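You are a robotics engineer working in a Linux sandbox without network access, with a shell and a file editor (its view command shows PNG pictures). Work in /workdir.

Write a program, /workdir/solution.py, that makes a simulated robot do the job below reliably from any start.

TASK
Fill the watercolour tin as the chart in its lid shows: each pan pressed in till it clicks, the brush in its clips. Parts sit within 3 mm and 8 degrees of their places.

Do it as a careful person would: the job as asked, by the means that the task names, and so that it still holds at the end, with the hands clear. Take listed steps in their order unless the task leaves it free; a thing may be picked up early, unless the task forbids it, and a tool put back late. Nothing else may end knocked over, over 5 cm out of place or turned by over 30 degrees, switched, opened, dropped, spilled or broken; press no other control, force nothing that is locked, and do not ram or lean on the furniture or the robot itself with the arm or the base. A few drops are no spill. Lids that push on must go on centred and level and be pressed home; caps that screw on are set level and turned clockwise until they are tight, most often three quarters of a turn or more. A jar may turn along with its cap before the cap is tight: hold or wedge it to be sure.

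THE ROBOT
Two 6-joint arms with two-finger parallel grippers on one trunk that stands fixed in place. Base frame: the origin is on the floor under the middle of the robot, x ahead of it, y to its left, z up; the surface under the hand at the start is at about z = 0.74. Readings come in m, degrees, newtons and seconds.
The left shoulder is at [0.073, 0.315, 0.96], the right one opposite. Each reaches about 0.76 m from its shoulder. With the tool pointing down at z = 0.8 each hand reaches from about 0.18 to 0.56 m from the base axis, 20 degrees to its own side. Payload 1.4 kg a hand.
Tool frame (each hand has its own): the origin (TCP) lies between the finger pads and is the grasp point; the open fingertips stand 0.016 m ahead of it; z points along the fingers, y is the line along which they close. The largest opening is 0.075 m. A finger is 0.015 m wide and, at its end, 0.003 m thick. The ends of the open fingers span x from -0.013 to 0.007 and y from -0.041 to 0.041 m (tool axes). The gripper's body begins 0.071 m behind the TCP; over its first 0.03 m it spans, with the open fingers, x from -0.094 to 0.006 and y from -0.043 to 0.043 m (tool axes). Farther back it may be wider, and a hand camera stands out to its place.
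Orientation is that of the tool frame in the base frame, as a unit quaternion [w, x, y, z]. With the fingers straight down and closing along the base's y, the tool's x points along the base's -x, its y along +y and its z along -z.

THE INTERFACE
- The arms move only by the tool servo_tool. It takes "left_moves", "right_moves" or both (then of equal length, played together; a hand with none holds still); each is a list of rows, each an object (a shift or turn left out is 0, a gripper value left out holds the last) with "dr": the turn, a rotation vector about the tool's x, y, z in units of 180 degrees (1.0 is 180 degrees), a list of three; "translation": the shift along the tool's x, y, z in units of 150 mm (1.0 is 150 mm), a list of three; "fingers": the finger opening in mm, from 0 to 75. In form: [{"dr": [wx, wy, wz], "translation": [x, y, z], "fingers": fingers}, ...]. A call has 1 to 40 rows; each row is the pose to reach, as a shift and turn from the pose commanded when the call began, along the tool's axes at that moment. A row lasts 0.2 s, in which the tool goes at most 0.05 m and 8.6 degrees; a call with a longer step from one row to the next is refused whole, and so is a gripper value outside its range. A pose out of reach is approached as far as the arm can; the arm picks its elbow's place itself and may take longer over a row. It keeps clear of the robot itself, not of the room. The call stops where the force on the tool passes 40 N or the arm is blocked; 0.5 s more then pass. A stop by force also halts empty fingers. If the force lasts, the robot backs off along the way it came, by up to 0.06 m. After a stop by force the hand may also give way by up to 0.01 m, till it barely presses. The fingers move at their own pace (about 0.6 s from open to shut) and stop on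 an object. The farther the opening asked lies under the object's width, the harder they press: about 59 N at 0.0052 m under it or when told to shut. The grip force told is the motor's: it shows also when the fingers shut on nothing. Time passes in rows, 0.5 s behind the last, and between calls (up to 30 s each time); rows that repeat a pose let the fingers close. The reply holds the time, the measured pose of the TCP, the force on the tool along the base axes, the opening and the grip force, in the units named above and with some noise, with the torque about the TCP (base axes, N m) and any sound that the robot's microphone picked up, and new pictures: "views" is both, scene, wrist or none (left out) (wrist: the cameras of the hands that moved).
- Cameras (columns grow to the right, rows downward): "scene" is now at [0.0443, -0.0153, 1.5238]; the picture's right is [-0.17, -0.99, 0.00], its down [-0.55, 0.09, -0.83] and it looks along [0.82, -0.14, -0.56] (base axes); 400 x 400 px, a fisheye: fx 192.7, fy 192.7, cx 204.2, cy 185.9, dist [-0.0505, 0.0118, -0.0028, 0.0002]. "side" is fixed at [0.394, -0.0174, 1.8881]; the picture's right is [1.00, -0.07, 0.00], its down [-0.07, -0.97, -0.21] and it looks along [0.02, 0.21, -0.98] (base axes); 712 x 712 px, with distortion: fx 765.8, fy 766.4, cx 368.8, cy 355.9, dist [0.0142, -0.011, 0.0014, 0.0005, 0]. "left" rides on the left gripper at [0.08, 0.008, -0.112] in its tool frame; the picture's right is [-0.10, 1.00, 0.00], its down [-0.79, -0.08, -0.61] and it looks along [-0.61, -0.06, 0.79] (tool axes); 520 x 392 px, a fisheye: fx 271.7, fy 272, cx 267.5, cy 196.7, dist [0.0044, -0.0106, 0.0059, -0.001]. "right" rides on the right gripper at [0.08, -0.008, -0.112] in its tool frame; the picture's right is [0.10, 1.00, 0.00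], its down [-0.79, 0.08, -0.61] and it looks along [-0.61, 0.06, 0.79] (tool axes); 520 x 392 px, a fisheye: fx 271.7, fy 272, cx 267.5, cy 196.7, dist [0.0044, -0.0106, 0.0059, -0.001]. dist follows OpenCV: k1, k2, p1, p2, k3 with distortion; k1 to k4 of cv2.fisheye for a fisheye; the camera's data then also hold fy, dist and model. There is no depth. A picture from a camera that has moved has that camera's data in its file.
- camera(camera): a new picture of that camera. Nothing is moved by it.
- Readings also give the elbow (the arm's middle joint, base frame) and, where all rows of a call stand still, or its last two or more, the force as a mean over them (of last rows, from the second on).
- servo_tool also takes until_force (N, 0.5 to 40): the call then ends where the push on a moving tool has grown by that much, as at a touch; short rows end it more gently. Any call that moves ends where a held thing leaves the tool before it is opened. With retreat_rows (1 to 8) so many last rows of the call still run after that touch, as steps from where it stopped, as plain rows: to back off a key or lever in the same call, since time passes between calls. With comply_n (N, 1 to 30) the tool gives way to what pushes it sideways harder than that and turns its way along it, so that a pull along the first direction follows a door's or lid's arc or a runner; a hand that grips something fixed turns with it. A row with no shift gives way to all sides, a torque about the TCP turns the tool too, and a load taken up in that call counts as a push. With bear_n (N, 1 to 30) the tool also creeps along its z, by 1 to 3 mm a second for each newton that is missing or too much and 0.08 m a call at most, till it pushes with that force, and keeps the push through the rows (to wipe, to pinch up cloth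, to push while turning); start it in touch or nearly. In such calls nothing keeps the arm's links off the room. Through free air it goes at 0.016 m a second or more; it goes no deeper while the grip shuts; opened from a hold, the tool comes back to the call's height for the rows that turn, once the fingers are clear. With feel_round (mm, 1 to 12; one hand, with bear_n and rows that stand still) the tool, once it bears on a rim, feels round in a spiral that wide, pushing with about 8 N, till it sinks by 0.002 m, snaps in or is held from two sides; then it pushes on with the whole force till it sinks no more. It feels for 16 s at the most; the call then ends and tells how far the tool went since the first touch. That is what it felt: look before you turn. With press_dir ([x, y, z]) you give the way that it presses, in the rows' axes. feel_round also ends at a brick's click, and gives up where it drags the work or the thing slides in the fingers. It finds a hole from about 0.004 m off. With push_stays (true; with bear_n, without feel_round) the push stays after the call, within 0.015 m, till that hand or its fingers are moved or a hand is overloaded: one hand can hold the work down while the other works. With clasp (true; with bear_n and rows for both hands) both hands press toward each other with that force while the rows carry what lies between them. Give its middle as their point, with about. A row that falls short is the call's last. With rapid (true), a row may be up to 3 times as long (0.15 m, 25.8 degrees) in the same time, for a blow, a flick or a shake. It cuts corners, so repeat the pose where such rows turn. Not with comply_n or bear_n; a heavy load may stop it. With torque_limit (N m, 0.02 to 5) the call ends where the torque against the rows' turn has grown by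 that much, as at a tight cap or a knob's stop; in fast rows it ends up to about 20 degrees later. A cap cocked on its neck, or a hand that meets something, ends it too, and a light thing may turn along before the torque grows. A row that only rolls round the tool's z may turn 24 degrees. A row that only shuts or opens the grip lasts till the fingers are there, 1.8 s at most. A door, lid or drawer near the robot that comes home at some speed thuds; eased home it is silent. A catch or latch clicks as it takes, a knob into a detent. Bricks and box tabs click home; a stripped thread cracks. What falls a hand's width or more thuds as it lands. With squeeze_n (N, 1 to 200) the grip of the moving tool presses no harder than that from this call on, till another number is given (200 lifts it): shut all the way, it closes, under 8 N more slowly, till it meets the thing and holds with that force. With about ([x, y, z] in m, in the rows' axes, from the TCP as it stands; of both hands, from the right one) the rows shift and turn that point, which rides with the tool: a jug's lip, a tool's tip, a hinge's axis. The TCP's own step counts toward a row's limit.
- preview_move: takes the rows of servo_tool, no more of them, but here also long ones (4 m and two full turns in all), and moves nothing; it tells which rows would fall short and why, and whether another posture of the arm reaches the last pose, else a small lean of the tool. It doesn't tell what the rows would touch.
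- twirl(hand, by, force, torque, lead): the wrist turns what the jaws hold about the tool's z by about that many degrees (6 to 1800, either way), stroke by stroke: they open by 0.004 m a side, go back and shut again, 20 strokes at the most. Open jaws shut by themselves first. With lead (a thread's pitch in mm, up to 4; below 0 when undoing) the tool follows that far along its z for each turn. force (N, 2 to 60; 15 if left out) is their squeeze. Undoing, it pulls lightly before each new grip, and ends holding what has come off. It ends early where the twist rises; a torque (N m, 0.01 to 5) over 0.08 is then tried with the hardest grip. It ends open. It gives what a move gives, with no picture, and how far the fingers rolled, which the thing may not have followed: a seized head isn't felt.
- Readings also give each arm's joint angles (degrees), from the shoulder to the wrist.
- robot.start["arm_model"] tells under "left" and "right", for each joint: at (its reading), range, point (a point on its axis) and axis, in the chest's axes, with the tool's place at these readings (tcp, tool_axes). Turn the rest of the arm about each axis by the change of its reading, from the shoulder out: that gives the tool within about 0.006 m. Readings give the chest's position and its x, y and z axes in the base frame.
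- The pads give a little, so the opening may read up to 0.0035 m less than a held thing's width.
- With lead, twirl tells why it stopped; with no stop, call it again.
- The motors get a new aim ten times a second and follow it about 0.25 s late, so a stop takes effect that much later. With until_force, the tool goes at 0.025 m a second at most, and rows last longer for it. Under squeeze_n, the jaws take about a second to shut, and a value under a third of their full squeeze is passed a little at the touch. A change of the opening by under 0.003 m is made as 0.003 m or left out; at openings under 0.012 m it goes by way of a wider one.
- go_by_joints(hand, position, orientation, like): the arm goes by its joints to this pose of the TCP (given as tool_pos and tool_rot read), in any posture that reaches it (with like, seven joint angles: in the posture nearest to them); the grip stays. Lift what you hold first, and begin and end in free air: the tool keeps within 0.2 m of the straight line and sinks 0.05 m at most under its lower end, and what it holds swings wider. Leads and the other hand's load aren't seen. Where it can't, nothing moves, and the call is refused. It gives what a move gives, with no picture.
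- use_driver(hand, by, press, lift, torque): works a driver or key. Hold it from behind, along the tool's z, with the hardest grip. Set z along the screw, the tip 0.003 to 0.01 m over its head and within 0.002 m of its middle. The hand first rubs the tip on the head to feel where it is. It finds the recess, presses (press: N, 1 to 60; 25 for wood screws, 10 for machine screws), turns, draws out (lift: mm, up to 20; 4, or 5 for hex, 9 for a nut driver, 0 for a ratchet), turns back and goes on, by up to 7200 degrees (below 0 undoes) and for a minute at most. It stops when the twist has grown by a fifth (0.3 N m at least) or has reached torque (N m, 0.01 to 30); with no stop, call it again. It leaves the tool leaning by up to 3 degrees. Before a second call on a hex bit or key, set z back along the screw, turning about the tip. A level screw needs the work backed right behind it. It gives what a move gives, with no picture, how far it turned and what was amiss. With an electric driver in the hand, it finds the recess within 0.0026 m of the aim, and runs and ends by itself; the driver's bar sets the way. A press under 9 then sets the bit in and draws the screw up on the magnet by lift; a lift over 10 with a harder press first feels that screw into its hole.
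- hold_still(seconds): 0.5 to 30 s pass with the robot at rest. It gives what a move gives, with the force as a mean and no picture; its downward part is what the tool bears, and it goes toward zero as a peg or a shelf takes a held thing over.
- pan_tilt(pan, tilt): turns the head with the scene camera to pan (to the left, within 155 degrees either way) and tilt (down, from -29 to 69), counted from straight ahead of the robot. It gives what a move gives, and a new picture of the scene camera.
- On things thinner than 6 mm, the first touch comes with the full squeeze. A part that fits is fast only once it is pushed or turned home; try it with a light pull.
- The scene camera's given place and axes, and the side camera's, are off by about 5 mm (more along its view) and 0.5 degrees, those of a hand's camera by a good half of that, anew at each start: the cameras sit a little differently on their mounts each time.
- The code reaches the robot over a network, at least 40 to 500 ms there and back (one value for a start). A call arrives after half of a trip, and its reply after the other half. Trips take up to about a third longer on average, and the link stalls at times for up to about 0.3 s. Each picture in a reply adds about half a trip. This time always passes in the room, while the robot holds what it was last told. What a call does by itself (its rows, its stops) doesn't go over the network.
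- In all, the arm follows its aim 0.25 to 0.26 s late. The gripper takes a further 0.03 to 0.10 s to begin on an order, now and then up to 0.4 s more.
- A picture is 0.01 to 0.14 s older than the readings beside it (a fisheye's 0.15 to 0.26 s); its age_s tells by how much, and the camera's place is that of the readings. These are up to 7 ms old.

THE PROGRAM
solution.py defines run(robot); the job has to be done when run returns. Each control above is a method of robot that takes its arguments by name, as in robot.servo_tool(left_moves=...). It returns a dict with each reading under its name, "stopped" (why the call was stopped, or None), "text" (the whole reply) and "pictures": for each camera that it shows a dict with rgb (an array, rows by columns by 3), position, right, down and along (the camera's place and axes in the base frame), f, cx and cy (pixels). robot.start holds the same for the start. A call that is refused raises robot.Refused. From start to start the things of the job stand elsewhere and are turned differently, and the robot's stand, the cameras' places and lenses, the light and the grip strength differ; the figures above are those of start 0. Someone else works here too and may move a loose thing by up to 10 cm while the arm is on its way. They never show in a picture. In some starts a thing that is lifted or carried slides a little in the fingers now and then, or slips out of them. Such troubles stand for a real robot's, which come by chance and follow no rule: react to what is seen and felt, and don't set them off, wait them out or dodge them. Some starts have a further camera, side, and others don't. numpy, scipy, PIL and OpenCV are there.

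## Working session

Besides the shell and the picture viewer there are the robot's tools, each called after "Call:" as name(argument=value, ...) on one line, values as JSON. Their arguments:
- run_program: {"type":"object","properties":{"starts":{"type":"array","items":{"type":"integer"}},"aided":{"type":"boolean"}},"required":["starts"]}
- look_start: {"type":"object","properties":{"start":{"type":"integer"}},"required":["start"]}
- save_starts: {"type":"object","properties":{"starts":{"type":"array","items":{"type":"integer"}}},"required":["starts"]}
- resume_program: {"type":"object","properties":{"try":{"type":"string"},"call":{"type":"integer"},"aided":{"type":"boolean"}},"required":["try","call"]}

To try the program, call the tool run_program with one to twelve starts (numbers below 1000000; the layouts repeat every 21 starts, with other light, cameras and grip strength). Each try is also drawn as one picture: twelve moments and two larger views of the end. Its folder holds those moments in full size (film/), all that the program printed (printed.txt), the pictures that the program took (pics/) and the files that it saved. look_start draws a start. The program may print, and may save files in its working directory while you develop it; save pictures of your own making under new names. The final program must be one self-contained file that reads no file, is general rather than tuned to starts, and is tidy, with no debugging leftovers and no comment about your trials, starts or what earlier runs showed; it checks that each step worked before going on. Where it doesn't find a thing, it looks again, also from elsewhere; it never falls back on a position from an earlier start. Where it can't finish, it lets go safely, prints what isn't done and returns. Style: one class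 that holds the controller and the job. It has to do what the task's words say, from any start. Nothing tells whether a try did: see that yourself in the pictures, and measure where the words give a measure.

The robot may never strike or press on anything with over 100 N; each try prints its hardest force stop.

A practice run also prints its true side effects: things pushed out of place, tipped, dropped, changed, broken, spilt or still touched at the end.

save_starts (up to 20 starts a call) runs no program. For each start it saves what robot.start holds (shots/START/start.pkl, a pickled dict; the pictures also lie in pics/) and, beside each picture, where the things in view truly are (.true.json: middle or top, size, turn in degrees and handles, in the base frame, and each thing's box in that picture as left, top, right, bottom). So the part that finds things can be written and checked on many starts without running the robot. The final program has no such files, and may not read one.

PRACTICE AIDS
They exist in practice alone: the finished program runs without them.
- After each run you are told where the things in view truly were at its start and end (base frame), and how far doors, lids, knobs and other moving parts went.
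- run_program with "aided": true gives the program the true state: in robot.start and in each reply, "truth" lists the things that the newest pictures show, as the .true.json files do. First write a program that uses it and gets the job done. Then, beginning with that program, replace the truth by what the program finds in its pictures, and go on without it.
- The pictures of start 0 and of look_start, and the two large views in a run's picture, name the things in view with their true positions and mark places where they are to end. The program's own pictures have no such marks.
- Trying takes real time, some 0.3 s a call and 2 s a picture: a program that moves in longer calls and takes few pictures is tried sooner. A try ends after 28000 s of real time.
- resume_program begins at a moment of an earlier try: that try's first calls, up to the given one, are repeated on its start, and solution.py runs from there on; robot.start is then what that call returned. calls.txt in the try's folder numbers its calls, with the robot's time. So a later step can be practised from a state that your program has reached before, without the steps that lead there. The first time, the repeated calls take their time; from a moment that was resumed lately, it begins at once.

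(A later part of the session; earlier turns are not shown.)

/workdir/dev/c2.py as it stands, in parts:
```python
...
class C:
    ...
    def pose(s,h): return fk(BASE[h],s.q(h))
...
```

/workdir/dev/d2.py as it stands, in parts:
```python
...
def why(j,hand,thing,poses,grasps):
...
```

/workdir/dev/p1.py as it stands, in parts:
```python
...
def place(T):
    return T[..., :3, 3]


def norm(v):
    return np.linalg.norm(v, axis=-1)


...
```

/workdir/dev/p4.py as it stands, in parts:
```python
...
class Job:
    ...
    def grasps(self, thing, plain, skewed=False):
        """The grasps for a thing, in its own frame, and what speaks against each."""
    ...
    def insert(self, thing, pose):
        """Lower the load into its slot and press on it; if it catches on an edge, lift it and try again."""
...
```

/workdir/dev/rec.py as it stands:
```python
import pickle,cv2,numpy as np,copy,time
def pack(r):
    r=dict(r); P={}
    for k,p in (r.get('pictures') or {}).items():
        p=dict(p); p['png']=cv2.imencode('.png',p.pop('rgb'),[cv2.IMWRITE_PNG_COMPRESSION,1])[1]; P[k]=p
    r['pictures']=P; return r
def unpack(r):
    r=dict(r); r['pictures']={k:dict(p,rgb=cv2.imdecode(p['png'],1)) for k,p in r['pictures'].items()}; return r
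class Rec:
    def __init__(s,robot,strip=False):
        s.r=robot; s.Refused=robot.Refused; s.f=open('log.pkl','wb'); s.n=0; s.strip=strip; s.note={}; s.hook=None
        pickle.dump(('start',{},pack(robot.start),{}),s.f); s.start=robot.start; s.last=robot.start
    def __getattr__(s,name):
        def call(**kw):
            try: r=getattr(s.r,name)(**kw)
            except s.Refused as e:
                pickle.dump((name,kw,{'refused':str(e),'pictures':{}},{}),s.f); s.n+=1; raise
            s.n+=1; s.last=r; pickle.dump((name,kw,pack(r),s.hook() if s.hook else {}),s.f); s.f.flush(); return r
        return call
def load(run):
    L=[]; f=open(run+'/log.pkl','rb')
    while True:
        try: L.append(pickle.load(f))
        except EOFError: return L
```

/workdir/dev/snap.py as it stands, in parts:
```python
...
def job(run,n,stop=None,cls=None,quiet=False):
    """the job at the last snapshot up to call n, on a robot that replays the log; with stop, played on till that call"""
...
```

```bash
cd /workdir; sed -n 641,1000p dev/p4.py
```

```text
            poses = goal @ thing.turns
            cost = self.rate(hand, thing, poses, squared(grasps), take + 60 * (not precise), True)
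            consider(hand, grasps, poses, cost, final=True, precise=precise)
        if min(plan.cost for plan in plans) > 8:
            stops, onward = self.stops(thing, goal)
            postures = POSTURES[:1 if thing is self.brush else None]
            leans = spin(0, postures[:, 0] * DEG) @ spin(1, postures[:, 1] * DEG)
            leans[:, 2, 3] = np.abs(leans[:, 2, :3]) @ thing.half - thing.half[2] + 0.0015
            poses = stops[:, None, None] @ leans[:, None] @ thing.turns
            for hand, grasps, take, precise in offers if len(stops) else []:
                best = np.argsort(take)[:16]
                extra = 4 + onward[:, None, None, None] + postures[:, 2, None, None] + take[best]
                cost = self.rate(hand, thing, poses, squared(grasps[best]), extra)
                consider(hand, grasps[best], poses, cost, final=False, precise=precise)
        plan = min(plans, key=lambda plan: plan.cost)
        if not np.isfinite(plan.cost):
            raise RuntimeError("there is no way to take the thing to its place")
        return plan

    def colours(self):
        """The paint that the chart shows for each well."""
        return linear_sum_assignment(self.chart)[1]

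    def assign(self):
        """The loose thing for each slot that is still empty, as far as it is known."""
        colours = list(self.colours())
        left = [paint for paint in range(WHITE) if paint not in [colours[slot] for slot in self.seated - {BRUSH_SLOT}]]
        costs = np.array([pan.colour - pan.colour.min() for pan in self.pans]).reshape(-1, WHITE)
        merits = np.array([3 + 0.2 * min(certainty(pan.colour), 25) - 0.2 * pan.tries for pan in self.pans])
        gains = merits[:, None] - costs[:, left] + 0.1 * np.isin(left, colours)
        pairs = [(i, left[k]) for i, k in zip(*linear_sum_assignment(np.maximum(gains, 0), True)) if gains[i, k] > 0]
        known = [paint for i, paint in pairs if certainty(costs[i]) > 2.5]
        no_doubt = not self.lookouts or all(paint in known or paint in colours for paint in left)
        things = {colours.index(paint): self.pans[i] for i, paint in pairs if paint in colours and (paint in known or no_doubt)}
        if self.brush and BRUSH_SLOT not in self.seated:
            things[BRUSH_SLOT] = self.brush
        return things

    # ------------------------------------------------------------ the steps of the job

    def prepare(self):
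        """Calibrate the cameras and the arms on the tin, read its chart and look over the table."""
        for hand in self.base:
            side = 1 if hand == "left" else -1
            reference = backward(self.base[hand], shift((0.44, 0.3 * side, 0.79)) @ DOWN)
            self.learn(lambda state: place(self.tool(hand, reference, state)) - (0.44, 0.3 * side, 0.792), 0.0025 ** 2 * np.eye(3))
            self.use(hand)
            self.find_mount()
        self.use_head()
        for hand in reversed(self.base):
            self.use(hand)
            self.find_tin()
            for roll, lean, along in ((75, 0, 0.04), (0, 28, 0), (-75, 0, -0.04)):
                self.see_tin(self.look_at(place(self.tin @ shift((along, 0, 0))), roll * DEG, lean))
            for x, y in ((0.1, 0.13), (0.24, 0.13), (0.24, 0.29), (0.1, 0.29)):
                self.take_stock(self.look_at((self.edge - x, y if hand == "left" else -y)))
        for roll, along in grid((-100, -50, 0, 50, 100), (-0.05, 0.05)):
            if np.sort(self.chart, 1)[:, 1].min() > 7:
                break
            self.use("left" if self.tin[1, 3] > 0 else "right")
            self.see_tin(self.look_at(place(self.tin @ shift((along, 0.03, 0))), roll * DEG))
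        self.plan_search(place(self.tin))

    def plan_search(self, near):
        """List the places to look at for a missing thing, the nearest first."""
        places = grid(self.edge - np.array([0.08, 0.21, 0.34]), np.arange(-0.4, 0.41, 0.16), (0, 80, -80))
        self.lookouts = sorted(places, key=lambda at: norm(at[:2] - near[:2]) + 0.15 * (at[2] != 0))

    def inspect(self, thing):
        """Look at a thing again, from where it would be taken. Gives the thing for the slot, or None if that is full."""
        hand, grasps, take, _ = min(self.offers(thing), key=lambda offer: offer[2].min())
        roll = self.reach(hand, thing.pose @ grasps[take.argmin()])[5]
        if not np.isfinite(take.min()):
            hand, roll = "left" if thing.pose[1, 3] > 0 else "right", (self.tries[self.slot] % 3 - 1) * 70 * DEG
        self.use(hand)
        view = self.look_at(place(thing.pose), roll)
        if thing is self.brush and self.tries[BRUSH_SLOT] > 1 and self.in_clips(view):
            return self.seat(thing)
        self.take_stock(view, place(thing.pose))
        found = self.assign().get(self.slot)
        if not found or norm(place(found.pose) - place(thing.pose)) > 0.05:
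            raise RuntimeError("the thing is not where it was, or has another colour")
        return found

    def handle(self, thing):
        """Do with the thing for the present slot what its state calls for."""
        thing.tries += 1
        if thing is not self.brush and self.in_well(thing, self.slot):
            if self.pokes[self.slot] < 1 + (self.slot in self.clicked):
                return self.poke(thing)
            if self.slot in self.clicked:
                return self.seat(thing)
        thing = self.inspect(thing)
        if thing:
            self.fetch(thing)

    def approach(self, thing, plan):
        """Bring the open fingers down around a thing, measuring it on the way. Tells whether the plan has held good."""
        self.use(plan.hand)
        planned, held = thing.pose, inverse(plan.grasp)
        self.travel(rise(self.reach(self.hand, planned @ plan.grasp), 0.035), width(thing, plan.grasp) + 0.012)
        above = np.abs(planned[2, :3]) @ thing.half + planned[2, 3] - apply(planned @ plan.grasp, [0.016 * UP])[0, 2]
        for hover, slack in ((min(above, 0.018) + 0.006, 0.002), (0.004, 0.001)):
            if not self.measure(thing, self.view()):
                self.lose(thing, place(planned), "the thing is not where it was")
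            change = untwist(inverse(planned) @ thing.pose)
            if norm(change[:3]) > 12 * DEG or norm(change[3:]) > 0.012 or leeway(self.reach(self.hand, thing.pose @ plan.grasp)) < 0:
                return False
            self.line_up(thing.pose, held, hover, slack)
        for attempt in range(2):
            if attempt:
                self.line_up(thing.pose, held, 0.004, 0.001)
            self.sink(thing.pose, held)
            height = (self.tool(self.hand) @ held)[2, 3] - thing.pose[2, 3]
            thing.precise = plan.precise and self.handy(thing) and -0.002 < height < 0.003
            if -0.002 < height < 0.003:
                break
        if height > 0.005:
            self.misses.append(thing.pose @ plan.grasp)
        return height <= 0.005

    def fetch(self, thing):
        """Take a thing into the fingers."""
        for _ in range(3):
            plan = self.plan(thing)
            if self.approach(thing, plan):
                break
        else:
            raise RuntimeError("the thing lies otherwise than it seemed")
        thing.tool = self.tool(self.hand)
        self.pressed = thing if thing is not self.brush and self.in_well(thing, self.slot) else None
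        self.grip(0)
        thing.held = thing.grasped = inverse(squared((inverse(thing.pose) @ thing.tool)[None])[0])
        self.load, self.pressed, thing.attempts, thing.flat, self.pokes[self.slot] = thing, None, 0, False, 0
        if self.slot in self.seated:
            return self.let_go()
        self.clicked.discard(self.slot)
        self.check_load()

    def deliver(self):
        """Carry the load to its slot and press it home, or set it down on the table for another grasp."""
        thing = self.load
        thing.attempts += 1
        thing.precise &= thing.attempts < 3
        plan = self.plan(thing)
        view = self.look_at(place(plan.pose), self.reach(self.hand, plan.pose @ plan.grasp)[5])
        self.loosen_tin(0.001)
        if not plan.final:
            self.take_stock(view, place(plan.pose))
        elif self.see_tin(view) is None:
            self.find_tin()
        plan = self.plan(thing)
        self.travel(rise(self.reach(self.hand, plan.pose @ plan.grasp), 0.03))
        if plan.final:
            self.insert(thing, plan.pose)
        else:
            self.line_up(plan.pose, thing.held, 0.008, 0.003)
            self.sink(shift(-0.001 * UP) @ plan.pose, thing.held)
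            thing.flat = True
        self.let_go()

    def insert(self, thing, pose):
        """Lower the load into its slot and press on it; if it catches on an edge, lift it and try again."""
        for attempt in range(2):
            if attempt:
                self.follow(list(rise(self.joints(self.hand), np.array([0.006, 0.012, 0.018]))))
            self.lower(thing, pose, ((0.016, 0.0015), (0.0085, 0.0008), (0.0085, 0.0007)))
            self.check_load()
            if thing is self.brush:
                return self.press((6, 11))
            self.press((8, 14))
            if self.slot not in self.seated:
                self.feel()
            if self.slot in self.seated or apply(inverse(thing.held), FINGERTIP)[:, 2].min() < -0.001:
                return

    def lower(self, thing, pose, hovers):
        """Line the hand up over the slot, looking again at each height, and lower it."""
        for hover, slack in hovers:
            tin = self.see_tin(self.view())
            goal = nearest_turn((self.tin if tin is None else tin) @ GOALS[self.slot], thing.turns, pose)
            if norm(place(goal) - place(pose)) > 0.012:
                raise RuntimeError("the tin has moved")
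            self.line_up(goal, thing.held, hover, slack)
        self.pressed = None if thing is self.brush else thing
        self.sink(goal, thing.held)

    def in_well(self, pan, slot):
        """Whether a pan lies in or on a well."""
        off = untwist(inverse(nearest_turn(self.tin @ WELLS[slot], PAN_TURNS, pan.pose)) @ pan.pose)
        return norm(off[3:5]) < 0.0065 and abs(off[5]) < 0.008 and norm(off[:2]) < 35 * DEG and abs(off[2]) < 12 * DEG

    def in_clips(self, view):
        """Whether the view shows the brush in its clips, centred and the right way round."""
        tin = self.see_tin(view)
        if tin is None:
            return False
        fit = track_brush(view, tin @ CLIPS, (1e-5, 1e-5, 0.03, 0.01, 0.003, 0.0002))
        return fit.sides > 35 and fit.ends == 2 and norm(place(fit.pose) - place(tin @ CLIPS)) < 0.002

    def poke(self, pan):
        """Press a pan that lies in its well home with the fingertips."""
        self.pokes[self.slot] += 1
        poses = self.tin @ WELLS[self.slot] @ PAN_TURNS
        costs = np.array([self.rate(hand, pan, poses, PAN_POKES, 2.0 * (hand != self.hand), True) for hand in self.base])
        which, turn, tool = np.unravel_index(costs.argmin(), costs.shape)
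        if not np.isfinite(costs.min()):
            raise RuntimeError("there is no way to press the pan home")
        self.use(list(self.base)[which])
        pan.held = inverse(PAN_POKES[tool])
        self.travel(rise(self.reach(self.hand, poses[turn] @ PAN_POKES[tool]), 0.03), 0.012)
        self.lower(pan, poses[turn], ((0.012, 0.002), (0.008, 0.0012)))
        self.press((8, 14, 19, 24))
        self.review(pan)

    def seat(self, thing):
        """Count the thing in the present slot as done. Work on a pan may have upset the brush, if that is in."""
        if BRUSH_SLOT in self.seated:
            self.seated.remove(BRUSH_SLOT)
            self.note_brush(self.tin @ CLIPS, np.inf)
        self.seated.add(self.slot)
        self.clicked.add(self.slot)
        self.forget(thing)

    def unseat(self, slot):
        """Count a pan that had clicked home as loose again."""
        self.seated.remove(slot)
        self.pokes[slot] = 0
        pan = new_pan(self.tin @ WELLS[slot])
        pan.colour = pan.past = 8.0 * (np.arange(WHITE) != self.colours()[slot])
        self.pans.append(pan)

    def let_go(self):
        """Open the fingers and see how the load lies then."""
        thing, self.load = self.load, None
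        thing.pose = resting(self.tool(self.hand) @ thing.held)[0]
        self.grip(self.reply[self.hand + "_finger_gap"] + 0.009)
        self.review(thing)

    def review(self, thing):
        """Measure a thing anew after touching it, unless it has clicked home."""
        self.pressed = None
        if self.slot in self.seated:
            return
        self.plan_search(place(thing.pose))
        if thing is self.brush:
            thing.distance = np.inf
        else:
            thing.sightings, thing.past = [], np.minimum(thing.colour - thing.colour.min(), 8)
        view = self.look_at(place(thing.pose), self.joints(self.hand)[5])
        if thing is self.brush and self.in_clips(view):
            self.seat(thing)
        else:
            self.take_stock(view, place(thing.pose))

    def recover(self):
        """After a failed step: lift the hand, settle its aim and see whether it still has its load."""
        self.pressed = None
        if self.load and self.slot in self.seated:
            self.let_go()
        self.follow(self.climb(self.joints(self.hand)))
        self.anchor(self.hand)
        if self.load:
            self.check_load()

    def advance(self):
        """Do the next piece of work. Tells whether there was any."""
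        empty = [slot for slot in range(len(GOALS)) if slot not in self.seated and self.tries[slot] < 16]
        things = self.assign()
        ready = [slot for slot in empty if slot in things and (slot != BRUSH_SLOT or len(empty) == 1 or not self.lookouts)]

        def urgency(slot):
            at = place(things[slot].pose)
            far_side = at[1] * (1 if self.hand == "right" else -1) > 0
            return self.tries[slot] // 4, slot == BRUSH_SLOT, not self.in_tin(at[None])[0], slot != self.slot, far_side

        if self.load:
            self.deliver()
        elif ready:
            self.slot = min(ready, key=urgency)
            self.tries[self.slot] += 1
            self.plan_search(place(things[self.slot].pose))
            self.handle(things[self.slot])
        elif empty and self.lookouts:
            x, y, roll = self.lookouts.pop(0)
            if abs(y) > 0.1:
                self.use("left" if y > 0 else "right")
            self.take_stock(self.look_at((x, y), roll * DEG))
        else:
            return False
        return True

    def attempt(self, step, *arguments):
        """Take a step, first recovering if the last one failed. Gives its result, or True if it fails."""
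        try:
            if self.failed and self.hand:
                self.recover()
            self.failed = False
            return step(*arguments)
        except (RuntimeError, ValueError, self.robot.Refused) as trouble:
            print("A step failed:", trouble)
            self.failed = True
            return True

    def set_aside(self):
        """Put the load down on the table."""
        if self.load:
            self.load.attempts = 3
            self.deliver()

    def run(self):
        for _ in range(3):
            if not self.attempt(self.prepare):
                break
        for _ in range(0 if self.failed else 150):
            if not self.attempt(self.advance):
                break
        for step in (self.set_aside, lambda: self.use(None)):
            if self.attempt(step):
                self.attempt(step)
        names = [NAMES[paint] + " pan" for paint in self.colours()] + ["brush"]
        missing = [name for slot, name in enumerate(names) if slot not in self.seated]
        print("Not in place: " + ", ".join(missing) if missing else "The tin is filled.")


def run(robot):
    Job(robot).run()
```

```bash
cd /workdir; cat dev/p1.py; cat dev/dbg.py; cat dev/wrapper.py; cat dev/snap.py; cat dev/lg.sh; cat /tmp/q.py; cat dev/d2.py
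```

```text
from copy import copy
from types import SimpleNamespace

import cv2
import numpy as np
from scipy.optimize import linear_sum_assignment
from scipy.spatial.transform import Rotation

DEG = np.pi / 180
UP = np.array([0.0, 0.0, 1.0])
TABLE = 0.74
SAFE_HEIGHT = 0.872


# ---------------------------------------------------------------- geometry

def frame(rotation=np.eye(3), origin=(0, 0, 0)):
    """Homogeneous transform(s) from rotation(s) and origin(s)."""
    rotation, origin = np.asarray(rotation, float), np.asarray(origin, float)
    T = np.zeros(np.broadcast_shapes(rotation.shape[:-2], origin.shape[:-1]) + (4, 4))
    T[..., :3, :3], T[..., :3, 3], T[..., 3, 3] = rotation, origin, 1
    return T


def shift(origin):
    return frame(origin=origin)


def spin(axis, angle):
    """Rotation(s) about a coordinate axis."""
    angle = np.asarray(angle, float)
    T = np.tile(np.eye(4), angle.shape + (1, 1))
    i, j = (axis + 1) % 3, (axis + 2) % 3
    T[..., i, i] = T[..., j, j] = np.cos(angle)
    T[..., j, i], T[..., i, j] = np.sin(angle), -np.sin(angle)
    return T


def twist(x):
    """Transform(s) from six numbers: a rotation vector and a shift."""
    x = np.asarray(x, float)
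    turns = Rotation.from_rotvec(x[..., :3].reshape(-1, 3)).as_matrix()
    return frame(turns.reshape(x.shape[:-1] + (3, 3)), x[..., 3:])


def untwist(T):
    turns = Rotation.from_matrix(T[..., :3, :3].reshape(-1, 3, 3)).as_rotvec()
    return np.concatenate([turns.reshape(T.shape[:-2] + (3,)), T[..., :3, 3]], -1)


def inverse(T):
    back = np.swapaxes(T[..., :3, :3], -1, -2)
    return frame(back, -(back @ T[..., :3, 3:])[..., 0])


def apply(T, points):
    """Points (n, 3) through transform(s) T."""
    return np.asarray(points, float) @ np.swapaxes(T[..., :3, :3], -1, -2) + T[..., None, :3, 3]


def place(T):
    return T[..., :3, 3]


def norm(v):
    return np.linalg.norm(v, axis=-1)


def unit(v):
    return v / (norm(v)[..., None] + 1e-12)


def grid(*axes):
    """All combinations of the values given, one a row."""
    return np.stack(np.meshgrid(*axes, indexing="ij"), -1).reshape(-1, len(axes)).astype(float)


# ---------------------------------------------------------------- the arms

DOWN = frame(np.diag([-1, 1, -1]))
SHOULDER = {"left": (0.06, 0.3, 0), "right": (0.06, -0.3, 0)}
JOINT_SIGN = {"left": np.array([-1, 1, 1, 1, 1, 1]), "right": np.array([1, 1, 1, 1, -1, -1])}
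JOINT_ZERO = np.array([0, 0, 90, 90, 90, 0])
JOINT_LOW = np.array([-100, -88, -64, -178, -88, -118]) * DEG
JOINT_HIGH = np.array([100, 118, 85, -2, 88, 118]) * DEG
STIFFNESS = np.array([80, 80, 80, 10, 10, 10])
PLAY = np.array([0.2, 0.05, 0.03, 0.13, 0.15, 0.09]) * DEG
DEAD_BAND = np.array([0.4, 1.3, 0.8, 1.0, 0.8, 0.8]) * DEG
RUN_UP = np.array([0, 0, 0, -0.8, 0.7, 0.7]) * DEG
FINEST_STEP = np.array([0.3, 0.2, 1, 0.09, 0.12, 0.3]) * DEG
HIP, UPPER_ARM, FOREARM, WRIST_DROP = 0.02, 0.264, (0.245, 0, 0.06), 0.074
WRIST_TO_TOOL = (0.044, 0, 0.1664)
FINGERTIP = np.array([(0.0065, 0, 0.016), (-0.004, 0, 0.016)])


def forward(base, q):
    """Tool pose(s) for joint angles q."""
    T = base @ spin(2, q[..., 0]) @ shift((HIP, 0, 0)) @ spin(1, q[..., 1]) @ shift((0, 0, UPPER_ARM))
    T = T @ spin(1, q[..., 2]) @ shift(FOREARM) @ spin(1, q[..., 3]) @ shift((0, 0, -WRIST_DROP))
    return T @ spin(0, q[..., 4]) @ spin(2, q[..., 5]) @ DOWN @ shift(WRIST_TO_TOOL)


def backward(base, T):
    """Joint angles for tool pose(s) T; out of reach, the elbow lies beyond its limit."""
    wrist = inverse(base) @ T @ shift(np.negative(WRIST_TO_TOOL)) @ DOWN
    x, y, z = np.moveaxis(place(wrist), -1, 0)
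    swing = np.arctan2(y, x)
    M = spin(2, -swing) @ wrist
    lean = np.arctan2(M[..., 0, 2], M[..., 2, 2])
    out, z = np.hypot(x, y) - HIP + WRIST_DROP * np.sin(lean), z + WRIST_DROP * np.cos(lean)
    fore = np.hypot(FOREARM[0], FOREARM[2])
    bend = np.arccos(np.clip((out ** 2 + z ** 2 - UPPER_ARM ** 2 - fore ** 2) / (2 * UPPER_ARM * fore), -1, 1))
    lift = np.arctan2(out, z) - np.arctan2(fore * np.sin(bend), UPPER_ARM + fore * np.cos(bend))
    elbow = bend - np.arctan2(FOREARM[0], FOREARM[2])
    return np.stack([swing, lift, elbow, lean - lift - elbow, -np.arcsin(np.clip(M[..., 1, 2], -1, 1)),
                     np.arctan2(M[..., 1, 0], M[..., 1, 1])], -1)


def leeway(q):
    """How far joint angles stay from their limits."""
    return np.minimum(q - JOINT_LOW, JOINT_HIGH - q).min(-1)


def rise(q, height):
    """Joint angles that lift the hand almost straight up, by turning the shoulder against the wrist."""
    wrist = 1j * UPPER_ARM * np.exp(-1j * q[..., 1]) + complex(*FOREARM[::2]) * np.exp(-1j * (q[..., 1] + q[..., 2]))
    angle = np.arcsin(np.clip((wrist.imag + height) / np.abs(wrist), -0.9, 0.9)) - np.angle(wrist)
    return np.clip(q + angle[..., None] * (0, -1, 0, 1, 0, 0), JOINT_LOW + 3 * DEG, JOINT_HIGH - 3 * DEG)


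def usual_lag(q):
    """How far each joint's aim lies from the joint while it turns backwards (first row) and forwards."""
    reach = norm(place(forward(np.eye(4), q))[:2])
    return (np.outer((-1, 1), (0.6, 0.9 + 2.1 * reach, 0.85, 1.35, 1.3, 1.0)) - (0, 0.35, 0.3, 0, 0, 0)) * DEG


def jacobian(base, q):
    """How the tool point moves with each joint."""
    points = place(forward(base, q[..., None, :] + np.vstack([np.zeros(6), 1e-5 * np.eye(6)])))
    return np.swapaxes(points[..., 1:, :] - points[..., :1, :], -1, -2) / 1e-5


def hand_balls(gap):
    """The hand as balls in the tool frame: centres and radii."""
    balls = []
    for z in (0.016, 0.011, 0.004, -0.005, -0.016, -0.03, -0.045, -0.06):
        thick = np.interp(-z, (-0.016, 0.01, 0.05), (0.0025, 0.0065, 0.02))
        back = z - 0.02
        for x in np.linspace(back + thick / 2, 0.0065 - thick / 2, 3 if z > 0.01 else 5):
            balls += [(x, side * (gap + thick) / 2, z - thick / 2, thick / 2 + 0.0004) for side in (-1, 1)]
    for z in np.arange(-0.058, 0, 0.006):
        outer = gap / 2 + np.interp(-z, (-0.016, 0.011, 0.04, 0.065), (0.0029, 0.0077, 0.0195, 0.008)) - 0.002
        balls += [(x, side * outer, z, 0.002) for x in (z - 0.019, 0.005) for side in (-1, 1)]
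    balls += [(-0.097, y, -0.066, 0.01) for y in (-0.033, -0.011, 0.011, 0.033)]
    balls += [(x, y, -0.088, 0.019) for x in (-0.078, -0.055, -0.032, -0.009) for y in (-0.03, 0, 0.03)]
    balls += [(-0.044, 0, -0.125, 0.052), (-0.044, 0, -0.19, 0.06), (0.02, 0, -0.125, 0.012),
              (0.05, 0, -0.125, 0.012), (0.087, 0, -0.121, 0.024)]
    return np.array(balls)


def clearance(poses, balls, boxes):
    """The distance from each ball, carried at each pose, to the nearest of the boxes (pose, half size)."""
    centres = apply(poses, balls[:, :3])
    least = np.full(centres.shape[:-1], np.inf)
    for pose, half in boxes:
        outside = np.abs(apply(inverse(pose), centres)) - half
        least = np.minimum(least, norm(np.maximum(outside, 0)))
    return least - balls[:, 3]


def pinches(yaws, pitches, depth):
    """Tool poses that pinch a thing at its middle from above, the fingertips reaching down to z = depth."""
    yaw, pitch = grid(yaws, pitches).T * DEG
    tools = spin(2, yaw) @ DOWN @ spin(1, -pitch) @ shift(np.outer(np.sin(pitch).clip(-0.3, 0.6), (-0.008, 0, 0)) - (-0.0005, 0, 0.0135))
    tips = apply(tools, FINGERTIP)[..., 2].min(1)
    return shift(np.outer(depth - tips, UP)) @ tools


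def pokes(yaws, pitches, height):
    """Tool poses that put the lowest part of the fingertips on a thing's middle, at z = height."""
    yaw, pitch = grid(yaws, pitches).T * DEG
    tips = np.outer(np.clip(pitch / (10 * DEG), -1, 1), (0.005, 0, 0)) + (0.001, 0, 0.016)
    return shift(height * UP) @ spin(2, yaw) @ DOWN @ spin(1, -pitch) @ shift(-tips)


LID = shift((0, 0.046, 0.013)) @ spin(0, 68 * DEG)


def tin_boxes(tin):
    """The tin's tray and lid as boxes."""
    return [(tin @ shift((0, 0, 0.0065)), np.array([0.103, 0.0465, 0.0065])),
            (tin @ LID @ shift((0, 0.047, -0.004)), np.array([0.103, 0.047, 0.005]))]
import time,sys,functools
from p4 import *
import rec
np.set_printoptions(suppress=True,linewidth=220,precision=1)
PN='gamboge cadmium crimson mauve cobalt viridian umber lampblack'.split(); PN=[n+' pan' for n in PN]+['travel brush']
LOG=None; LIMIT=2400; SNAP='st'
import snap
class Dbg(Job):
    def __init__(s,r):
        super().__init__(r); s.T={}; s.tag=''; s.stocking=False; s.t0=time.process_time()
        r.hook=lambda:dict(qc={h:v.copy() for h,v in s.aim.items()},tag=s.tag,state=s.state.copy(),mount=dict(s.mount),hand=s.hand,slot=s.slot,held=s.load.held.copy() if s.load else None,seated=set(s.seated))
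    def say(s,*a): print('%3d'%s.robot.n,*a,flush=True,file=LOG)
    def truth(s,n):
        s.T.update({t['name']:t for t in s.reply.get('truth',[])}); return s.T.get(n)
    def err(s,pose):
        t=s.truth(PN[s.slot])
        return '' if not t else 'err %s tilt %.0f/%d'%((place(pose)-t['centre'])*1e3,np.degrees(np.arccos(np.clip(pose[2,2],-1,1))),t['tilt'])
    def rel(s):
        t,w=s.truth(PN[s.slot]),s.truth('watercolour tin')
        if not t or not w: return ''
        T=shift([*w['centre'][:2],TABLE])@spin(2,w['yaw']*DEG)@GOALS[s.slot]
        return 'true %s yaw %d tilt %d'%(apply(inverse(T),[t['centre']])[0]*1e3,(t['yaw']-w['yaw']+90)%180-90,t['tilt'])
    def play(s,*a,**k):
        try: super().play(*a,**k)
        finally:
            s.truth('')
            if s.reply.get('heard'): s.say('   heard',s.reply['heard'])
            f=s.reply[s.hand+'_contact_force']
            if s.tag=='press' or norm(f)>12: s.say('   F',f,s.tag,s.reply[s.hand+'_tool_pos'][2],s.rel() if s.slot is not None else '')
    def prepare(s):
        s.tag='prep'; super().prepare(); s.say('edge %.3f'%s.edge,'tin',s.state[-3:]*(1e3,1e3,1/DEG),'chart',s.colours(),np.sort(s.chart,1)[:,1].min(),'cpu %.0f'%(time.process_time()-s.t0))
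        for h in s.base: s.say(h,s.state[ARM_STATE[h]]/ARM_UNITS)
        s.say(' '.join('%s%d:%.0f(%.0f,%.0f)'%(NAMES[p.colour.argmin()][:3],len(p.sightings),np.sort(p.colour)[1]-p.colour.min(),*place(p.pose)[:2]*1e3) for p in s.pans),'brush',s.brush and place(s.brush.pose)*1e3)
    def plan(s,thing):
        p=super().plan(thing); q=s.reach(p.hand,p.pose@p.grasp); g=(p.pose@p.grasp)
        s.say('  plan',p.hand,'final' if p.final else 'stop','%.1f'%p.cost,'pitch %.0f'%np.degrees(-np.arcsin(g[2,0])),'w %.0f'%(width(thing,p.grasp)*1e3),'up %.2f'%p.pose[2,2],np.round(q/DEG)); return p
    def handle(s,thing):
        s.tag='handle'; s.say('HANDLE',PN[s.slot],'t=%.0f'%s.reply['time'],s.err(thing.pose)); super().handle(thing)
    def fetch(s,thing):
        s.tag='fetch'; super().fetch(thing); s.load and s.say('  held',place(s.load.held)*1e3,'gap',s.reply[s.hand+'_finger_gap'],s.load.precise)
    def deliver(s):
        s.tag='deliver'; super().deliver(); s.say('  DONE' if s.slot in s.seated else '  left',PN[s.slot],s.rel())
    def measure(s,thing,view):
        s.truth(''); ok=super().measure(thing,view)
        if s.stocking:
            if not ok: s.say('  gone',NAMES[thing.colour.argmin()],place(thing.pose)*1e3)
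        else: s.say('  meas',ok,s.err(thing.pose),'misfit %.3f'%thing.sightings[-1].misfit if thing is not s.brush and thing.sightings else '')
        return ok
    def poke(s,thing):
        s.tag='poke'; s.say('  POKE',s.rel()); super().poke(thing); s.say('  DONE' if s.slot in s.seated else '  left',PN[s.slot],s.rel())
    def review(s,thing):
        super().review(thing); t=s.assign().get(s.slot)
        if s.slot not in s.seated: s.say('  review',t and s.err(t.pose),t and s.slot<8 and s.in_well(t,s.slot))
    def feel(s): super().feel(); s.truth(''); s.say('  FEEL',s.reply.get('heard'),s.slot in s.seated,s.rel())
    def unseat(s,slot): s.say('  UNSEAT',PN[slot]); super().unseat(slot)
    def in_clips(s,view):
        import p4; tb=p4.track_brush
        def spy(v,g,sp): f=tb(v,g,sp); s.say('  clips',f.sides,f.ends,place(inverse(g)@f.pose)*1e3,s.rel()); return f
        p4.track_brush=spy
        try: return super().in_clips(view)
        finally: p4.track_brush=tb
    def advance(s):
        if SNAP: snap.dump(s,SNAP+'/%d.pkl'%s.robot.n)
        if s.reply['time']>LIMIT: s.say('TIME LIMIT'); return False
        return super().advance()
    def track_load(s,view):
        super().track_load(view); t=s.truth(PN[s.slot]); T=s.tool(s.hand); l=s.load
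        s.say('  load',place(l.held)*1e3,'turn',untwist(l.held@inverse(l.grasped))[:3]/DEG,*(['true',apply(inverse(T),[t['centre']])[0]*1e3,'tilt %.0f/%d'%(np.degrees(np.arccos(np.clip((T@l.held)[2,2],-1,1))),t['tilt'])] if t else []))
    def settle(s,goal):
        s.ns+=1; q=s.joints(s.hand); super().settle(goal); s.say('    settle',np.array2string((goal-q)/DEG,precision=2),np.array2string((s.joints(s.hand)-goal)/DEG,precision=2))
    def line_up(s,target,held,hover,slack):
        s.ns=0; super().line_up(target,held,hover,slack); P=s.tool(s.hand)@held; s.goal=target
        G=s.tool(s.hand,s.sunk(s.joints(s.hand),held,target[2,3]+hover-.004))@held
        s.say('  line %.0f n%d'%(hover*1e3,s.ns),(place(G)-place(target))[:2]*1e3,'z %.1f'%((P[2,3]-target[2,3])*1e3),untwist(inverse(target)@P)[:3]/DEG)
    def sink(s,target,held):
        n=s.robot.n; super().sink(target,held); P=s.tool(s.hand)@held
        s.say('  sink n%d'%(s.robot.n-n),(place(P)-place(target))*1e3,s.rel() if s.load else '')
    def press(s,*a):
        tag,s.tag=s.tag,'press'
        try: return super().press(*a)
        finally: s.tag=tag
    def see_tin(s,view,search=False):
        a=s.tin; r=super().see_tin(view,search)
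        if r is None and (search or s.tag=='deliver'): s.say('  no tin',search)
        elif norm(place(a)-place(s.tin))>.004: s.say('  tin moved',(place(s.tin)-place(a))*1e3)
        return r
    def take_stock(s,view,around=None):
        old=list(s.pans); s.stocking=True; super().take_stock(view,around); s.stocking=False; new=[p for p in s.pans if not any(p is o for o in old)]
        if s.tag!='prep' and (around is None or new): s.say('  stock',place(view.pose)*1e3,['%s(%.0f,%.0f)'%(NAMES[p.colour.argmin()][:3],*place(p.pose)[:2]*1e3) for p in new])
    def recover(s): s.tag='recover'; s.say('RECOVER'); super().recover()
def run(robot,cls=None):
    global LOG
    import p4,traceback
    LOG=open('dbg.txt','w')
    j=(cls or Dbg)(rec.Rec(robot)); p4.print=j.say
    try: j.run()
    except Exception: LOG.write(traceback.format_exc()); print(traceback.format_exc()[-300:])
    j.say('t=%.0f cpu %.0f'%(j.reply['time'],time.process_time()-j.t0)); print('seated',sorted(j.seated),'tries',j.tries)
def restore(s,run,n):
    x=rec.load('/workdir/runs/'+run)[n+1][3]
    s.aim,s.state,s.mount,s.hand,s.seated=x['qc'],x['state'],x['mount'],x['hand'],x['seated']
    s.doubt=s.doubt*0.01; s.doubt[-3:,-3:]=np.diag([.001,.001,.01])**2; s.edge=0.62; s.tries[0]=1
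import sys,os; sys.path.insert(0,'/workdir/dev'); os.environ['OPENBLAS_NUM_THREADS']='1'
import dbg
def run(robot): dbg.run(robot)
import pickle,zlib,io,os,numpy as np,rec,cv2
def dump(job,path):
    class P(pickle.Pickler):
        def persistent_id(s,o):
            if isinstance(o,np.ndarray) and o.ndim>=2 and o.shape[0]>=392 and o.shape[1]>=400:
                if o.ndim==2: return ('free',o.shape,zlib.compress(np.packbits(o).tobytes(),1))
                return ('rgb',zlib.crc32(np.ascontiguousarray(o[::8,::8]).tobytes())) if o.shape[2]==3 else ('none',)
    os.makedirs(os.path.dirname(path),exist_ok=True)
    with open(path,'wb') as f: P(f).dump({k:v for k,v in job.__dict__.items() if k not in('robot','play')})
_C={}
def log(run):
    if run not in _C:
        _C.clear(); L=rec.load(run); idx={}
        for n,e in enumerate(L):
            for k,p in e[2]['pictures'].items(): idx[zlib.crc32(np.ascontiguousarray(cv2.imdecode(p['png'],1)[::8,::8]).tobytes())]=p['png']
        _C[run]=L,idx
    return _C[run]
def load(run,n):
    L,idx=log(run); ns=sorted(int(f[:-4]) for f in os.listdir(run+'/st')); n=max(k for k in ns if k<=n); got={}
    class U(pickle.Unpickler):
        def persistent_load(s,p):
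            if p[0]=='free': return np.unpackbits(np.frombuffer(zlib.decompress(p[2]),np.uint8))[:p[1][0]*p[1][1]].reshape(p[1])
            if p[0]=='rgb':
                if p[1] not in got: got[p[1]]=cv2.imdecode(idx[p[1]],1) if p[1] in idx else None
                return got[p[1]]
    return n,U(open(run+'/st/%d.pkl'%n,'rb')).load()
class Stop(BaseException): pass
class Replay:
    class Refused(Exception): pass
    def __init__(s,run,n=0,stop=10**9):
        s.L=log(run)[0]; s.n=n; s.stop=stop; s.start=rec.unpack(s.L[0][2]); s.hook=None
    def __getattr__(s,name):
        def call(**kw):
            if s.n>=s.stop or s.n+1>=len(s.L) or s.L[s.n+1][0]!=name: raise Stop
            s.n+=1; r=s.L[s.n][2]
            if 'refused' in r: raise s.Refused(r['refused'])
            return rec.unpack(r)
        return call
def job(run,n,stop=None,cls=None,quiet=False):
    """the job at the last snapshot up to call n, on a robot that replays the log; with stop, played on till that call"""
    import dbg,p4,sys
    run='/workdir/runs/'+run; dbg.LOG=open('/dev/null','w') if quiet else sys.stdout; dbg.SNAP=None
    n,st=load(run,n); j=(cls or dbg.Dbg)(Replay(run,n,stop or 10**9)); j.__dict__.update(st); p4.print=j.say
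    for t in j.pans+[j.brush]:
        if t and not hasattr(t,'tries'): t.tries=0; t.flat=False; t.precise=True
    if stop:
        try:
            while j.attempt(j.advance): pass
        except Stop: pass
    return j
if __name__=='__main__':
    import dbg,p4,sys
    for run in sys.argv[1:]:
        run='/workdir/runs/'+run; dbg.LOG=open('/dev/null','w'); dbg.SNAP=run+'/st'; j=dbg.Dbg(Replay(run)); p4.print=j.say
        try: j.run()
        except Stop: print('stopped')
        print(run,j.robot.n,len(j.robot.L))
#!/bin/bash
# lg.sh RUN [from [to]] [extra-show-regex]
r=$1; a=${2:-0}; b=${3:-99999}; hide=${4:-"settle|  load|  line|  meas|   F |RECOVER|  plan|  sink|  held"}
awk -v a=$a -v b=$b '($1+0>=a && $1+0<=b)' /workdir/runs/$r/dbg.txt | grep -v -E "$hide" | cut -c1-170
import sys; sys.path.insert(0,'/workdir/dev')
import snap,dbg,time
from p4 import *
for n,slot,at in ((400,1,(.574,-.105)),(92,2,(.495,.345)),(591,2,(.29,.257)),(566,2,(.29,.097))):
    j=snap.job('028_start26',n,None,None,False); j.slot=slot; t=min(j.pans,key=lambda p:norm(place(p.pose)[:2]-at)); t0=time.time(); p=j.plan(t); print(time.time()-t0,np.round(j.reach(p.hand,t.pose@p.grasp)/DEG),np.degrees(-np.arcsin((t.pose@p.grasp)[2,0])))
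import sys,snap,dbg,p4
from p4 import *
def why(j,hand,thing,poses,grasps):
    tools=poses[...,None,:,:]@grasps; q=j.reach(hand,tools); ok=leeway(q)>3*DEG
    print('   ',hand,'reachable',ok.sum(),'best leeway %.1f'%(leeway(q).max()/DEG))
    if not ok.any(): return
    boxes=j.obstacles(thing); rows=[]
    for idx in zip(*np.nonzero(ok)):
        g=grasps[idx[-1]]; balls=hand_balls(width(thing,g)+.012); path=j.tool(hand,rise(q[idx][None],np.array([0,0.012,0.03,0.055,0.085,0.12])))
        c=np.array([clearance(path,balls,[b]) for b in boxes]); k=np.unravel_index(c.argmin(),c.shape)
        rows.append((c.min(),'      clear %.1f box %d at %s ball %s h%d pitch %.0f w%.0f q %s'%(c.min()*1e3,k[0],place(boxes[k[0]][0])*1e3,balls[k[2],:3]*1e3,k[1],np.degrees(-np.arcsin(tools[idx][2,0])),width(thing,g)*1e3,np.round(q[idx]/DEG))))
    for r in sorted(rows,key=lambda r:-r[0])[:2]: print(r[1])
for a in sys.argv[1:]:
    run,n,slot,what=a.split(':'); slot=int(slot); j=snap.job(run,int(n),None,None,True); t=j.assign()[slot]; j.slot=slot
    print(a,'at',place(t.pose)*1e3,j.err(t.pose),'tin',j.state[-3:]*(1e3,1e3,1/DEG),'edge %.3f'%j.edge)
    for hand in j.base:
        if what=='t': why(j,hand,t,t.pose@t.turns,j.grasps(t,j.handy(t))[0])
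        else: why(j,hand,t,shift(.003*UP)@j.tin@GOALS[slot]@t.turns,j.grasps(t,True)[0])
```

```bash
cd /workdir/dev; export OPENBLAS_NUM_THREADS=1; cat > /tmp/q2.py <<'E'
import sys; sys.path.insert(0,'/workdir/dev')
import snap,dbg,time
from p4 import *
from d2 import why
j=snap.job('028_start26',400,None,None,False); j.slot=1; t=min(j.pans,key=lambda p:norm(place(p.pose)[:2]-(.574,-.105)))
print(t.pose, j.state[-3:]*(1e3,1e3,1/DEG), j.edge)
for e in (j.edge,0.645,0.8):
  j.edge=e
  for sk in (False,True):
    for hand in j.base: why(j,hand,t,t.pose@t.turns,j.grasps(t,False,sk)[0])
E
python /tmp/q2.py; ls /workdir/shots | head -50; ls /workdir/shots/5/pics
```

```text
[[ 0.7  0.4  0.6  0.6]
 [-0.3  0.9 -0.2 -0.1]
 [-0.7 -0.   0.7  0.8]
 [ 0.   0.   0.   1. ]] [439.1  35.4 176.8] 0.6210000000000002
    left reachable 0 best leeway -12.3
    right reachable 6 best leeway 20.8
      clear -24.0 box 9 at [435.3 -31.8 795.1] ball [  87.    0. -121.] h0 pitch 27 w30 q [ 25.  71. -47. -39. -22. -43.]
      clear -24.0 box 9 at [435.3 -31.8 795.1] ball [  87.    0. -121.] h0 pitch 27 w30 q [ 25.  71. -47. -39. -22. -43.]
    left reachable 0 best leeway -12.3
    right reachable 58 best leeway 54.2
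      clear -2.2 box 3 at [816.   0. 500.] ball [-55.8  32.7 -54.2] h0 pitch 25 w35 q [ 23.  64. -34. -46. -22. -66.]
      clear -2.2 box 3 at [816.   0. 500.] ball [-55.8  32.7 -54.2] h0 pitch 25 w35 q [ 23.  64. -34. -46. -22. -66.]
    left reachable 0 best leeway -12.3
    right reachable 6 best leeway 20.8
      clear -19.0 box 3 at [840.   0. 500.] ball [-78. -30. -88.] h0 pitch 39 w19 q [  5.  83. -51. -50.  65.  21.]
      clear -19.0 box 3 at [840.   0. 500.] ball [-78. -30. -88.] h0 pitch 39 w19 q [  5.  83. -51. -50.  65.  21.]
    left reachable 0 best leeway -12.3
    right reachable 58 best leeway 54.2
      clear 3.7 box 2 at [500.   0. 637.] ball [  5.2 -25.2  14.8] h0 pitch 27 w36 q [ 18.  54. -10. -76.  -1. -34.]
      clear 3.7 box 2 at [500.   0. 637.] ball [  5.2 -25.2  14.8] h0 pitch 27 w36 q [ 18.  54. -10. -76.  -1. -34.]
    left reachable 0 best leeway -12.3
    right reachable 6 best leeway 20.8
      clear -10.6 box 2 at [500.   0. 637.] ball [  87.    0. -121.] h0 pitch 39 w19 q [  5.  83. -51. -50.  65.  21.]
      clear -10.6 box 2 at [500.   0. 637.] ball [  87.    0. -121.] h0 pitch 39 w19 q [  5.  83. -51. -50.  65.  21.]
    left reachable 0 best leeway -12.3
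    right reachable 58 best leeway 54.2
      clear 8.3 box 2 at [500.   0. 637.] ball [  5.2 -24.2  14.8] h0 pitch 13 w34 q [ 18.  75. -55. -33.  -3. -39.]
      clear 8.3 box 2 at [500.   0. 637.] ball [  5.2 -24.2  14.8] h0 pitch 13 w34 q [ 18.  75. -55. -33.  -3. -39.]
0
1
10
100
1000
1001
1002
1003
101
102
103
104
105
106
107
11
12
13
14
15
16
17
18
19
2
20
21
22
26
3
34
4
42
47
5
55
6
7
8
9
000_left.json
000_left.png
000_left.true.json
000_right.json
000_right.png
000_right.true.json
000_scene.json
000_scene.png
000_scene.true.json
000_side.json
000_side.png
000_side.true.json
```

```bash
cd /workdir/dev; sed -n 1,140p p3.py; cat show.py
```

```text
from p2 import *


# ---------------------------------------------------------------- colours

# Each material: its colour beside the table's wood, and its spread in saturation, hue and brightness.
MATERIALS = {
    "yellow": ((267, 219, 52), (0.09, 0.02, 0.25)),
    "orange": ((252, 148, 76), (0.075, 0.017, 0.15)),
    "red": ((220, 68, 60), (0.1, 0.025, 0.25)),
    "purple": ((125, 76, 154), (0.065, 0.025, 0.3)),
    "blue": ((66, 87, 170), (0.1, 0.025, 0.3)),
    "green": ((60, 137, 70), (0.1, 0.035, 0.3)),
    "brown": ((153, 95, 62), (0.055, 0.013, 0.17)),
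    "black": ((62, 57, 50), (0.06, 0.025, 0.3)),
    "pink": ((266, 163, 188), (0.035, 0.018, 0.22)),
    "turquoise": ((62, 160, 150), (0.09, 0.025, 0.33)),
    "white": ((185, 171, 150), (0.05, 0.014, 0.33)),
    "wood": ((199, 160, 108), (0.028, 0.013, 0.35)),
}
NAMES = list(MATERIALS)
BLACK, WHITE, WOOD = map(NAMES.index, ("black", "white", "wood"))
SHADES, SPREADS = (np.array(column, np.float32) for column in zip(*MATERIALS.values()))
GROUND_LIGHT = {WOOD: SHADES[WOOD].sum(), WHITE: 600}
WORK_AREA = np.array([(0.26, -0.4), (0.66, 0.5)])


def tone(rgb):
    """Chroma (a complex number) and brightness of colours."""
    r, g, b = np.moveaxis(np.maximum(rgb, 0) + 8, -1, 0)
    return (r - g + 1j * (r + g - 2 * b) / 1.732) / (r + g + b), np.log(np.maximum(np.maximum(r, g), b))


def unlikeness(rgb):
    """How unlike each material colours are, as a negative log likelihood."""
    (chroma, level), (own_chroma, own_level) = tone(rgb[..., None, :]), tone(SHADES)
    off = (chroma - own_chroma) * (np.abs(own_chroma) / own_chroma)
    level = level - own_level
    level[..., BLACK] = np.maximum(level[..., BLACK], 0)
    square = (off.real / SPREADS[:, 0]) ** 2 + (off.imag / SPREADS[:, 1]) ** 2 + (level / SPREADS[:, 2]) ** 2
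    return 5 * np.log1p(square / 7) + np.log(SPREADS.prod(1) / SPREADS[WOOD].prod())


def classify(view):
    """Add to the view the gain that gives the wood its usual colour, and each pixel's odds for each material."""
    points = grid(*np.linspace(*WORK_AREA, 50).T, [TABLE])
    uv = project(view, points)
    seen = in_sight(view, uv)
    near = np.argsort(norm(points[seen] - place(view.pose)))[:1200]
    colours = sample(view.rgb, uv[seen][near]).astype(np.float32)
    warm = colours[colours[:, 0] > 1.45 * colours[:, 2] + 10]
    view.gain = SHADES[WOOD] / np.median(warm, 0) if len(warm) > 20 else np.ones(3, np.float32)
    likely = np.exp(-unlikeness(cv2.GaussianBlur(view.rgb * view.gain, (0, 0), 0.7)))
    view.odds = (255 * likely / (likely.sum(-1, keepdims=True) + 1e-4)).astype(np.uint8)


def evidence(view, materials):
    """A map from -1 to 1 of whether a pixel shows one of the materials; 0 where the view is masked."""
    return (view.odds[..., materials].sum(-1, dtype=np.float32) / 127.5 - 1) * view.free


def far_edge(view):
    """How far ahead the table's wood ends."""
    ahead = np.arange(0.45, 0.75, 0.003)
    wood = sample(evidence(view, [WOOD]), project(view, grid(ahead, np.arange(-0.4, 0.45, 0.01), [TABLE])))
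    wood = wood.reshape(len(ahead), -1).mean(1)
    return ahead[np.argmin(np.convolve(wood, [1, 1, 1, 0, -1, -1, -1], "valid")) + 3]


def paint_costs(view, poses):
    """How much worse than the best one each paint explains the patch at each pose, lit like the white beside it."""
    spots = grid((-0.004, 0, 0.004), (-0.003, 0, 0.003), [0])
    uv = project(view, apply(poses[:, None] @ shift([(0, 0, 0), (0, -0.0235, 0)]), spots))
    patch, white = np.median(sample(view.rgb, uv), 2).swapaxes(0, 1) * view.gain
    costs = unlikeness(patch * (225 / white.mean(1, keepdims=True).clip(110, 280)))[:, :WHITE]
    return np.minimum(costs - costs.min(1, keepdims=True), 8) * in_sight(view, uv).all((1, 2))[:, None]


def search_tin(view, count=4):
    """The poses on the table at which a tin would best explain the colours in the view, best first."""
    border = lambda x, y, z: np.vstack([grid(np.linspace(-x, x, 9), (-y, y), [z]),
                                        grid((-x, x), np.linspace(-y, y, 5)[1:-1], [z])])
    outside = border(0.113, 0.056, 0.006)
    parts = [grid(np.linspace(-0.092, 0.092, 8), (-0.035, -0.018, 0.034), [FLOOR]),
             grid(WELL_X, [WELL_Y], [FLOOR]), border(0.1015, 0.0445, 0.012), outside[outside[:, 1] < 0.05],
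             apply(CARD, grid(np.linspace(-0.09, 0.09, 7), (0.015, 0.033, 0.08), [0])), place(SQUARES)]
    solid, paint = list(range(WOOD)), list(range(WHITE))
    maps = {side: [evidence(view, m) for m in materials] for side, materials in (
        (True, ([WHITE], solid, solid, [WOOD], [WHITE], paint)),
        (False, ([WHITE, BLACK], solid, solid, [WOOD], [BLACK], [BLACK])))}

    def score(places, blur):
        poses = shift(places * (1, 1, 0) + TABLE * UP) @ spin(2, places[:, 2])
        card = poses @ CARD
        facing = (unit(place(view.pose) - place(card)) * card[:, :3, 2]).sum(1)
        sums = np.zeros((len(parts), len(places)))
        for side, images in maps.items():
            these = (facing > 0) == side
            seen = (inverse(view.pose) @ poses[these]).astype(np.float32)
            for row, points, image in zip(sums, parts, images):
                row[these] = sample(cv2.GaussianBlur(image, (0, 0), blur), pixels(view, apply(seen, points))).sum(1)
        return poses, sums[:4].sum(0) + sums[4:].sum(0) * np.minimum(2 * np.abs(facing), 1)

    per_metre = view.focal[0] / (place(view.pose)[2] - TABLE)
    places = grid(np.arange(0.28, 0.63, 0.016), np.arange(-0.28, 0.29, 0.016), np.arange(0, 360, 12) * DEG)
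    total, best = score(places, 0.005 * per_metre)[1], []
    for _ in range(count):
        at = places[total.argmax()]
        total[(norm(places[:, :2] - at[:2]) < 0.05) & (np.cos(places[:, 2] - at[2]) > 0.7)] = -np.inf
        for size in (0.005, 0.0025, 0.0012):
            around = at + grid(*[range(-3, 4)] * 3) * (size, size, 10 * size)
            poses, near = score(around, 0.5 * size * per_metre)
            at = around[near.argmax()]
        best.append((near.max(), poses[near.argmax()]))
    return [pose for _, pose in sorted(best, key=lambda item: -item[0])]


# ---------------------------------------------------------------- the pans

PAN = np.array([0.0095, 0.015, 0.006])
BOARD = 0.008
CORNERS = grid((-1, 1), (-1, 1), (-1, 1))
FACES = np.array([[0, 1, 3, 2], [4, 6, 7, 5], [0, 4, 5, 1], [2, 3, 7, 6], [0, 2, 6, 4], [1, 5, 7, 3]])
PAN_BODY = CORNERS * (0.0094, 0.0149, 0.00525) - (0, 0, 0.00075)
PAN_PAINT = CORNERS * (0.0083, 0.0141, 0.00075) + (0, 0, 0.00525)
LEANS = np.array([(0, 0), (0, 20), (25, 0), (47, 0), (22, 16), (22, -16), (90, 0), (90, 18), (90, -18), (180, 0),
                  (0, 90)]) * DEG
ATTITUDES = (spin(2, np.arange(0, 360, 15) * DEG) @ (spin(0, LEANS[:, 1]) @ spin(1, LEANS[:, 0]))[:, None])


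def face_cover(corners, directions, blur):
    """How much each face of a box (corners in the camera's frame) covers each direction."""
    faces = corners[..., FACES, :]
    outward = np.cross(faces[..., 1, :] - faces[..., 0, :], faces[..., 2, :] - faces[..., 0, :])
    facing = (outward * faces[..., 0, :]).sum(-1) < 0
    borders = unit(np.cross(np.roll(faces[facing], -1, -2), faces[facing])) * (0.85 / blur)
    inside = np.tanh(borders.astype(np.float32) @ directions.T.astype(np.float32))
    covered = np.zeros(facing.shape + (len(directions),), np.float32)
    covered[facing] = np.maximum(inside[:, :2] + inside[:, 2:], 0).prod(1) / 4
    return covered
import sys; sys.path.insert(0,'/workdir/dev')
import rec,cv2,numpy as np
def pic(L,n):
    while not L[n][2]['pictures']: n-=1
    r=rec.unpack(L[n][2]); return next(iter(r['pictures'].values()))['rgb']
def sheet(ims,cols,name='m1.png'):
    while len(ims)%cols: ims.append(np.zeros_like(ims[0]))
    cv2.imwrite('/workdir/dev/'+name,np.vstack([np.hstack(ims[i:i+cols]) for i in range(0,len(ims),cols)])[...,::-1])
if __name__=='__main__':
    L=rec.load('/workdir/runs/'+sys.argv[1]); ims=[]; mode=sys.argv[2]
    for n in map(int,sys.argv[3:]):
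        im=pic(L,n)
        if mode=='z': im=cv2.resize(im[110:280,170:370],None,fx=2,fy=2,interpolation=cv2.INTER_CUBIC)
        else: im=cv2.resize(im,(520,392))
        im=np.ascontiguousarray(im); cv2.putText(im,str(n),(3,14),0,.5,(255,0,255),1); ims.append(im)
    sheet(ims,3)
```

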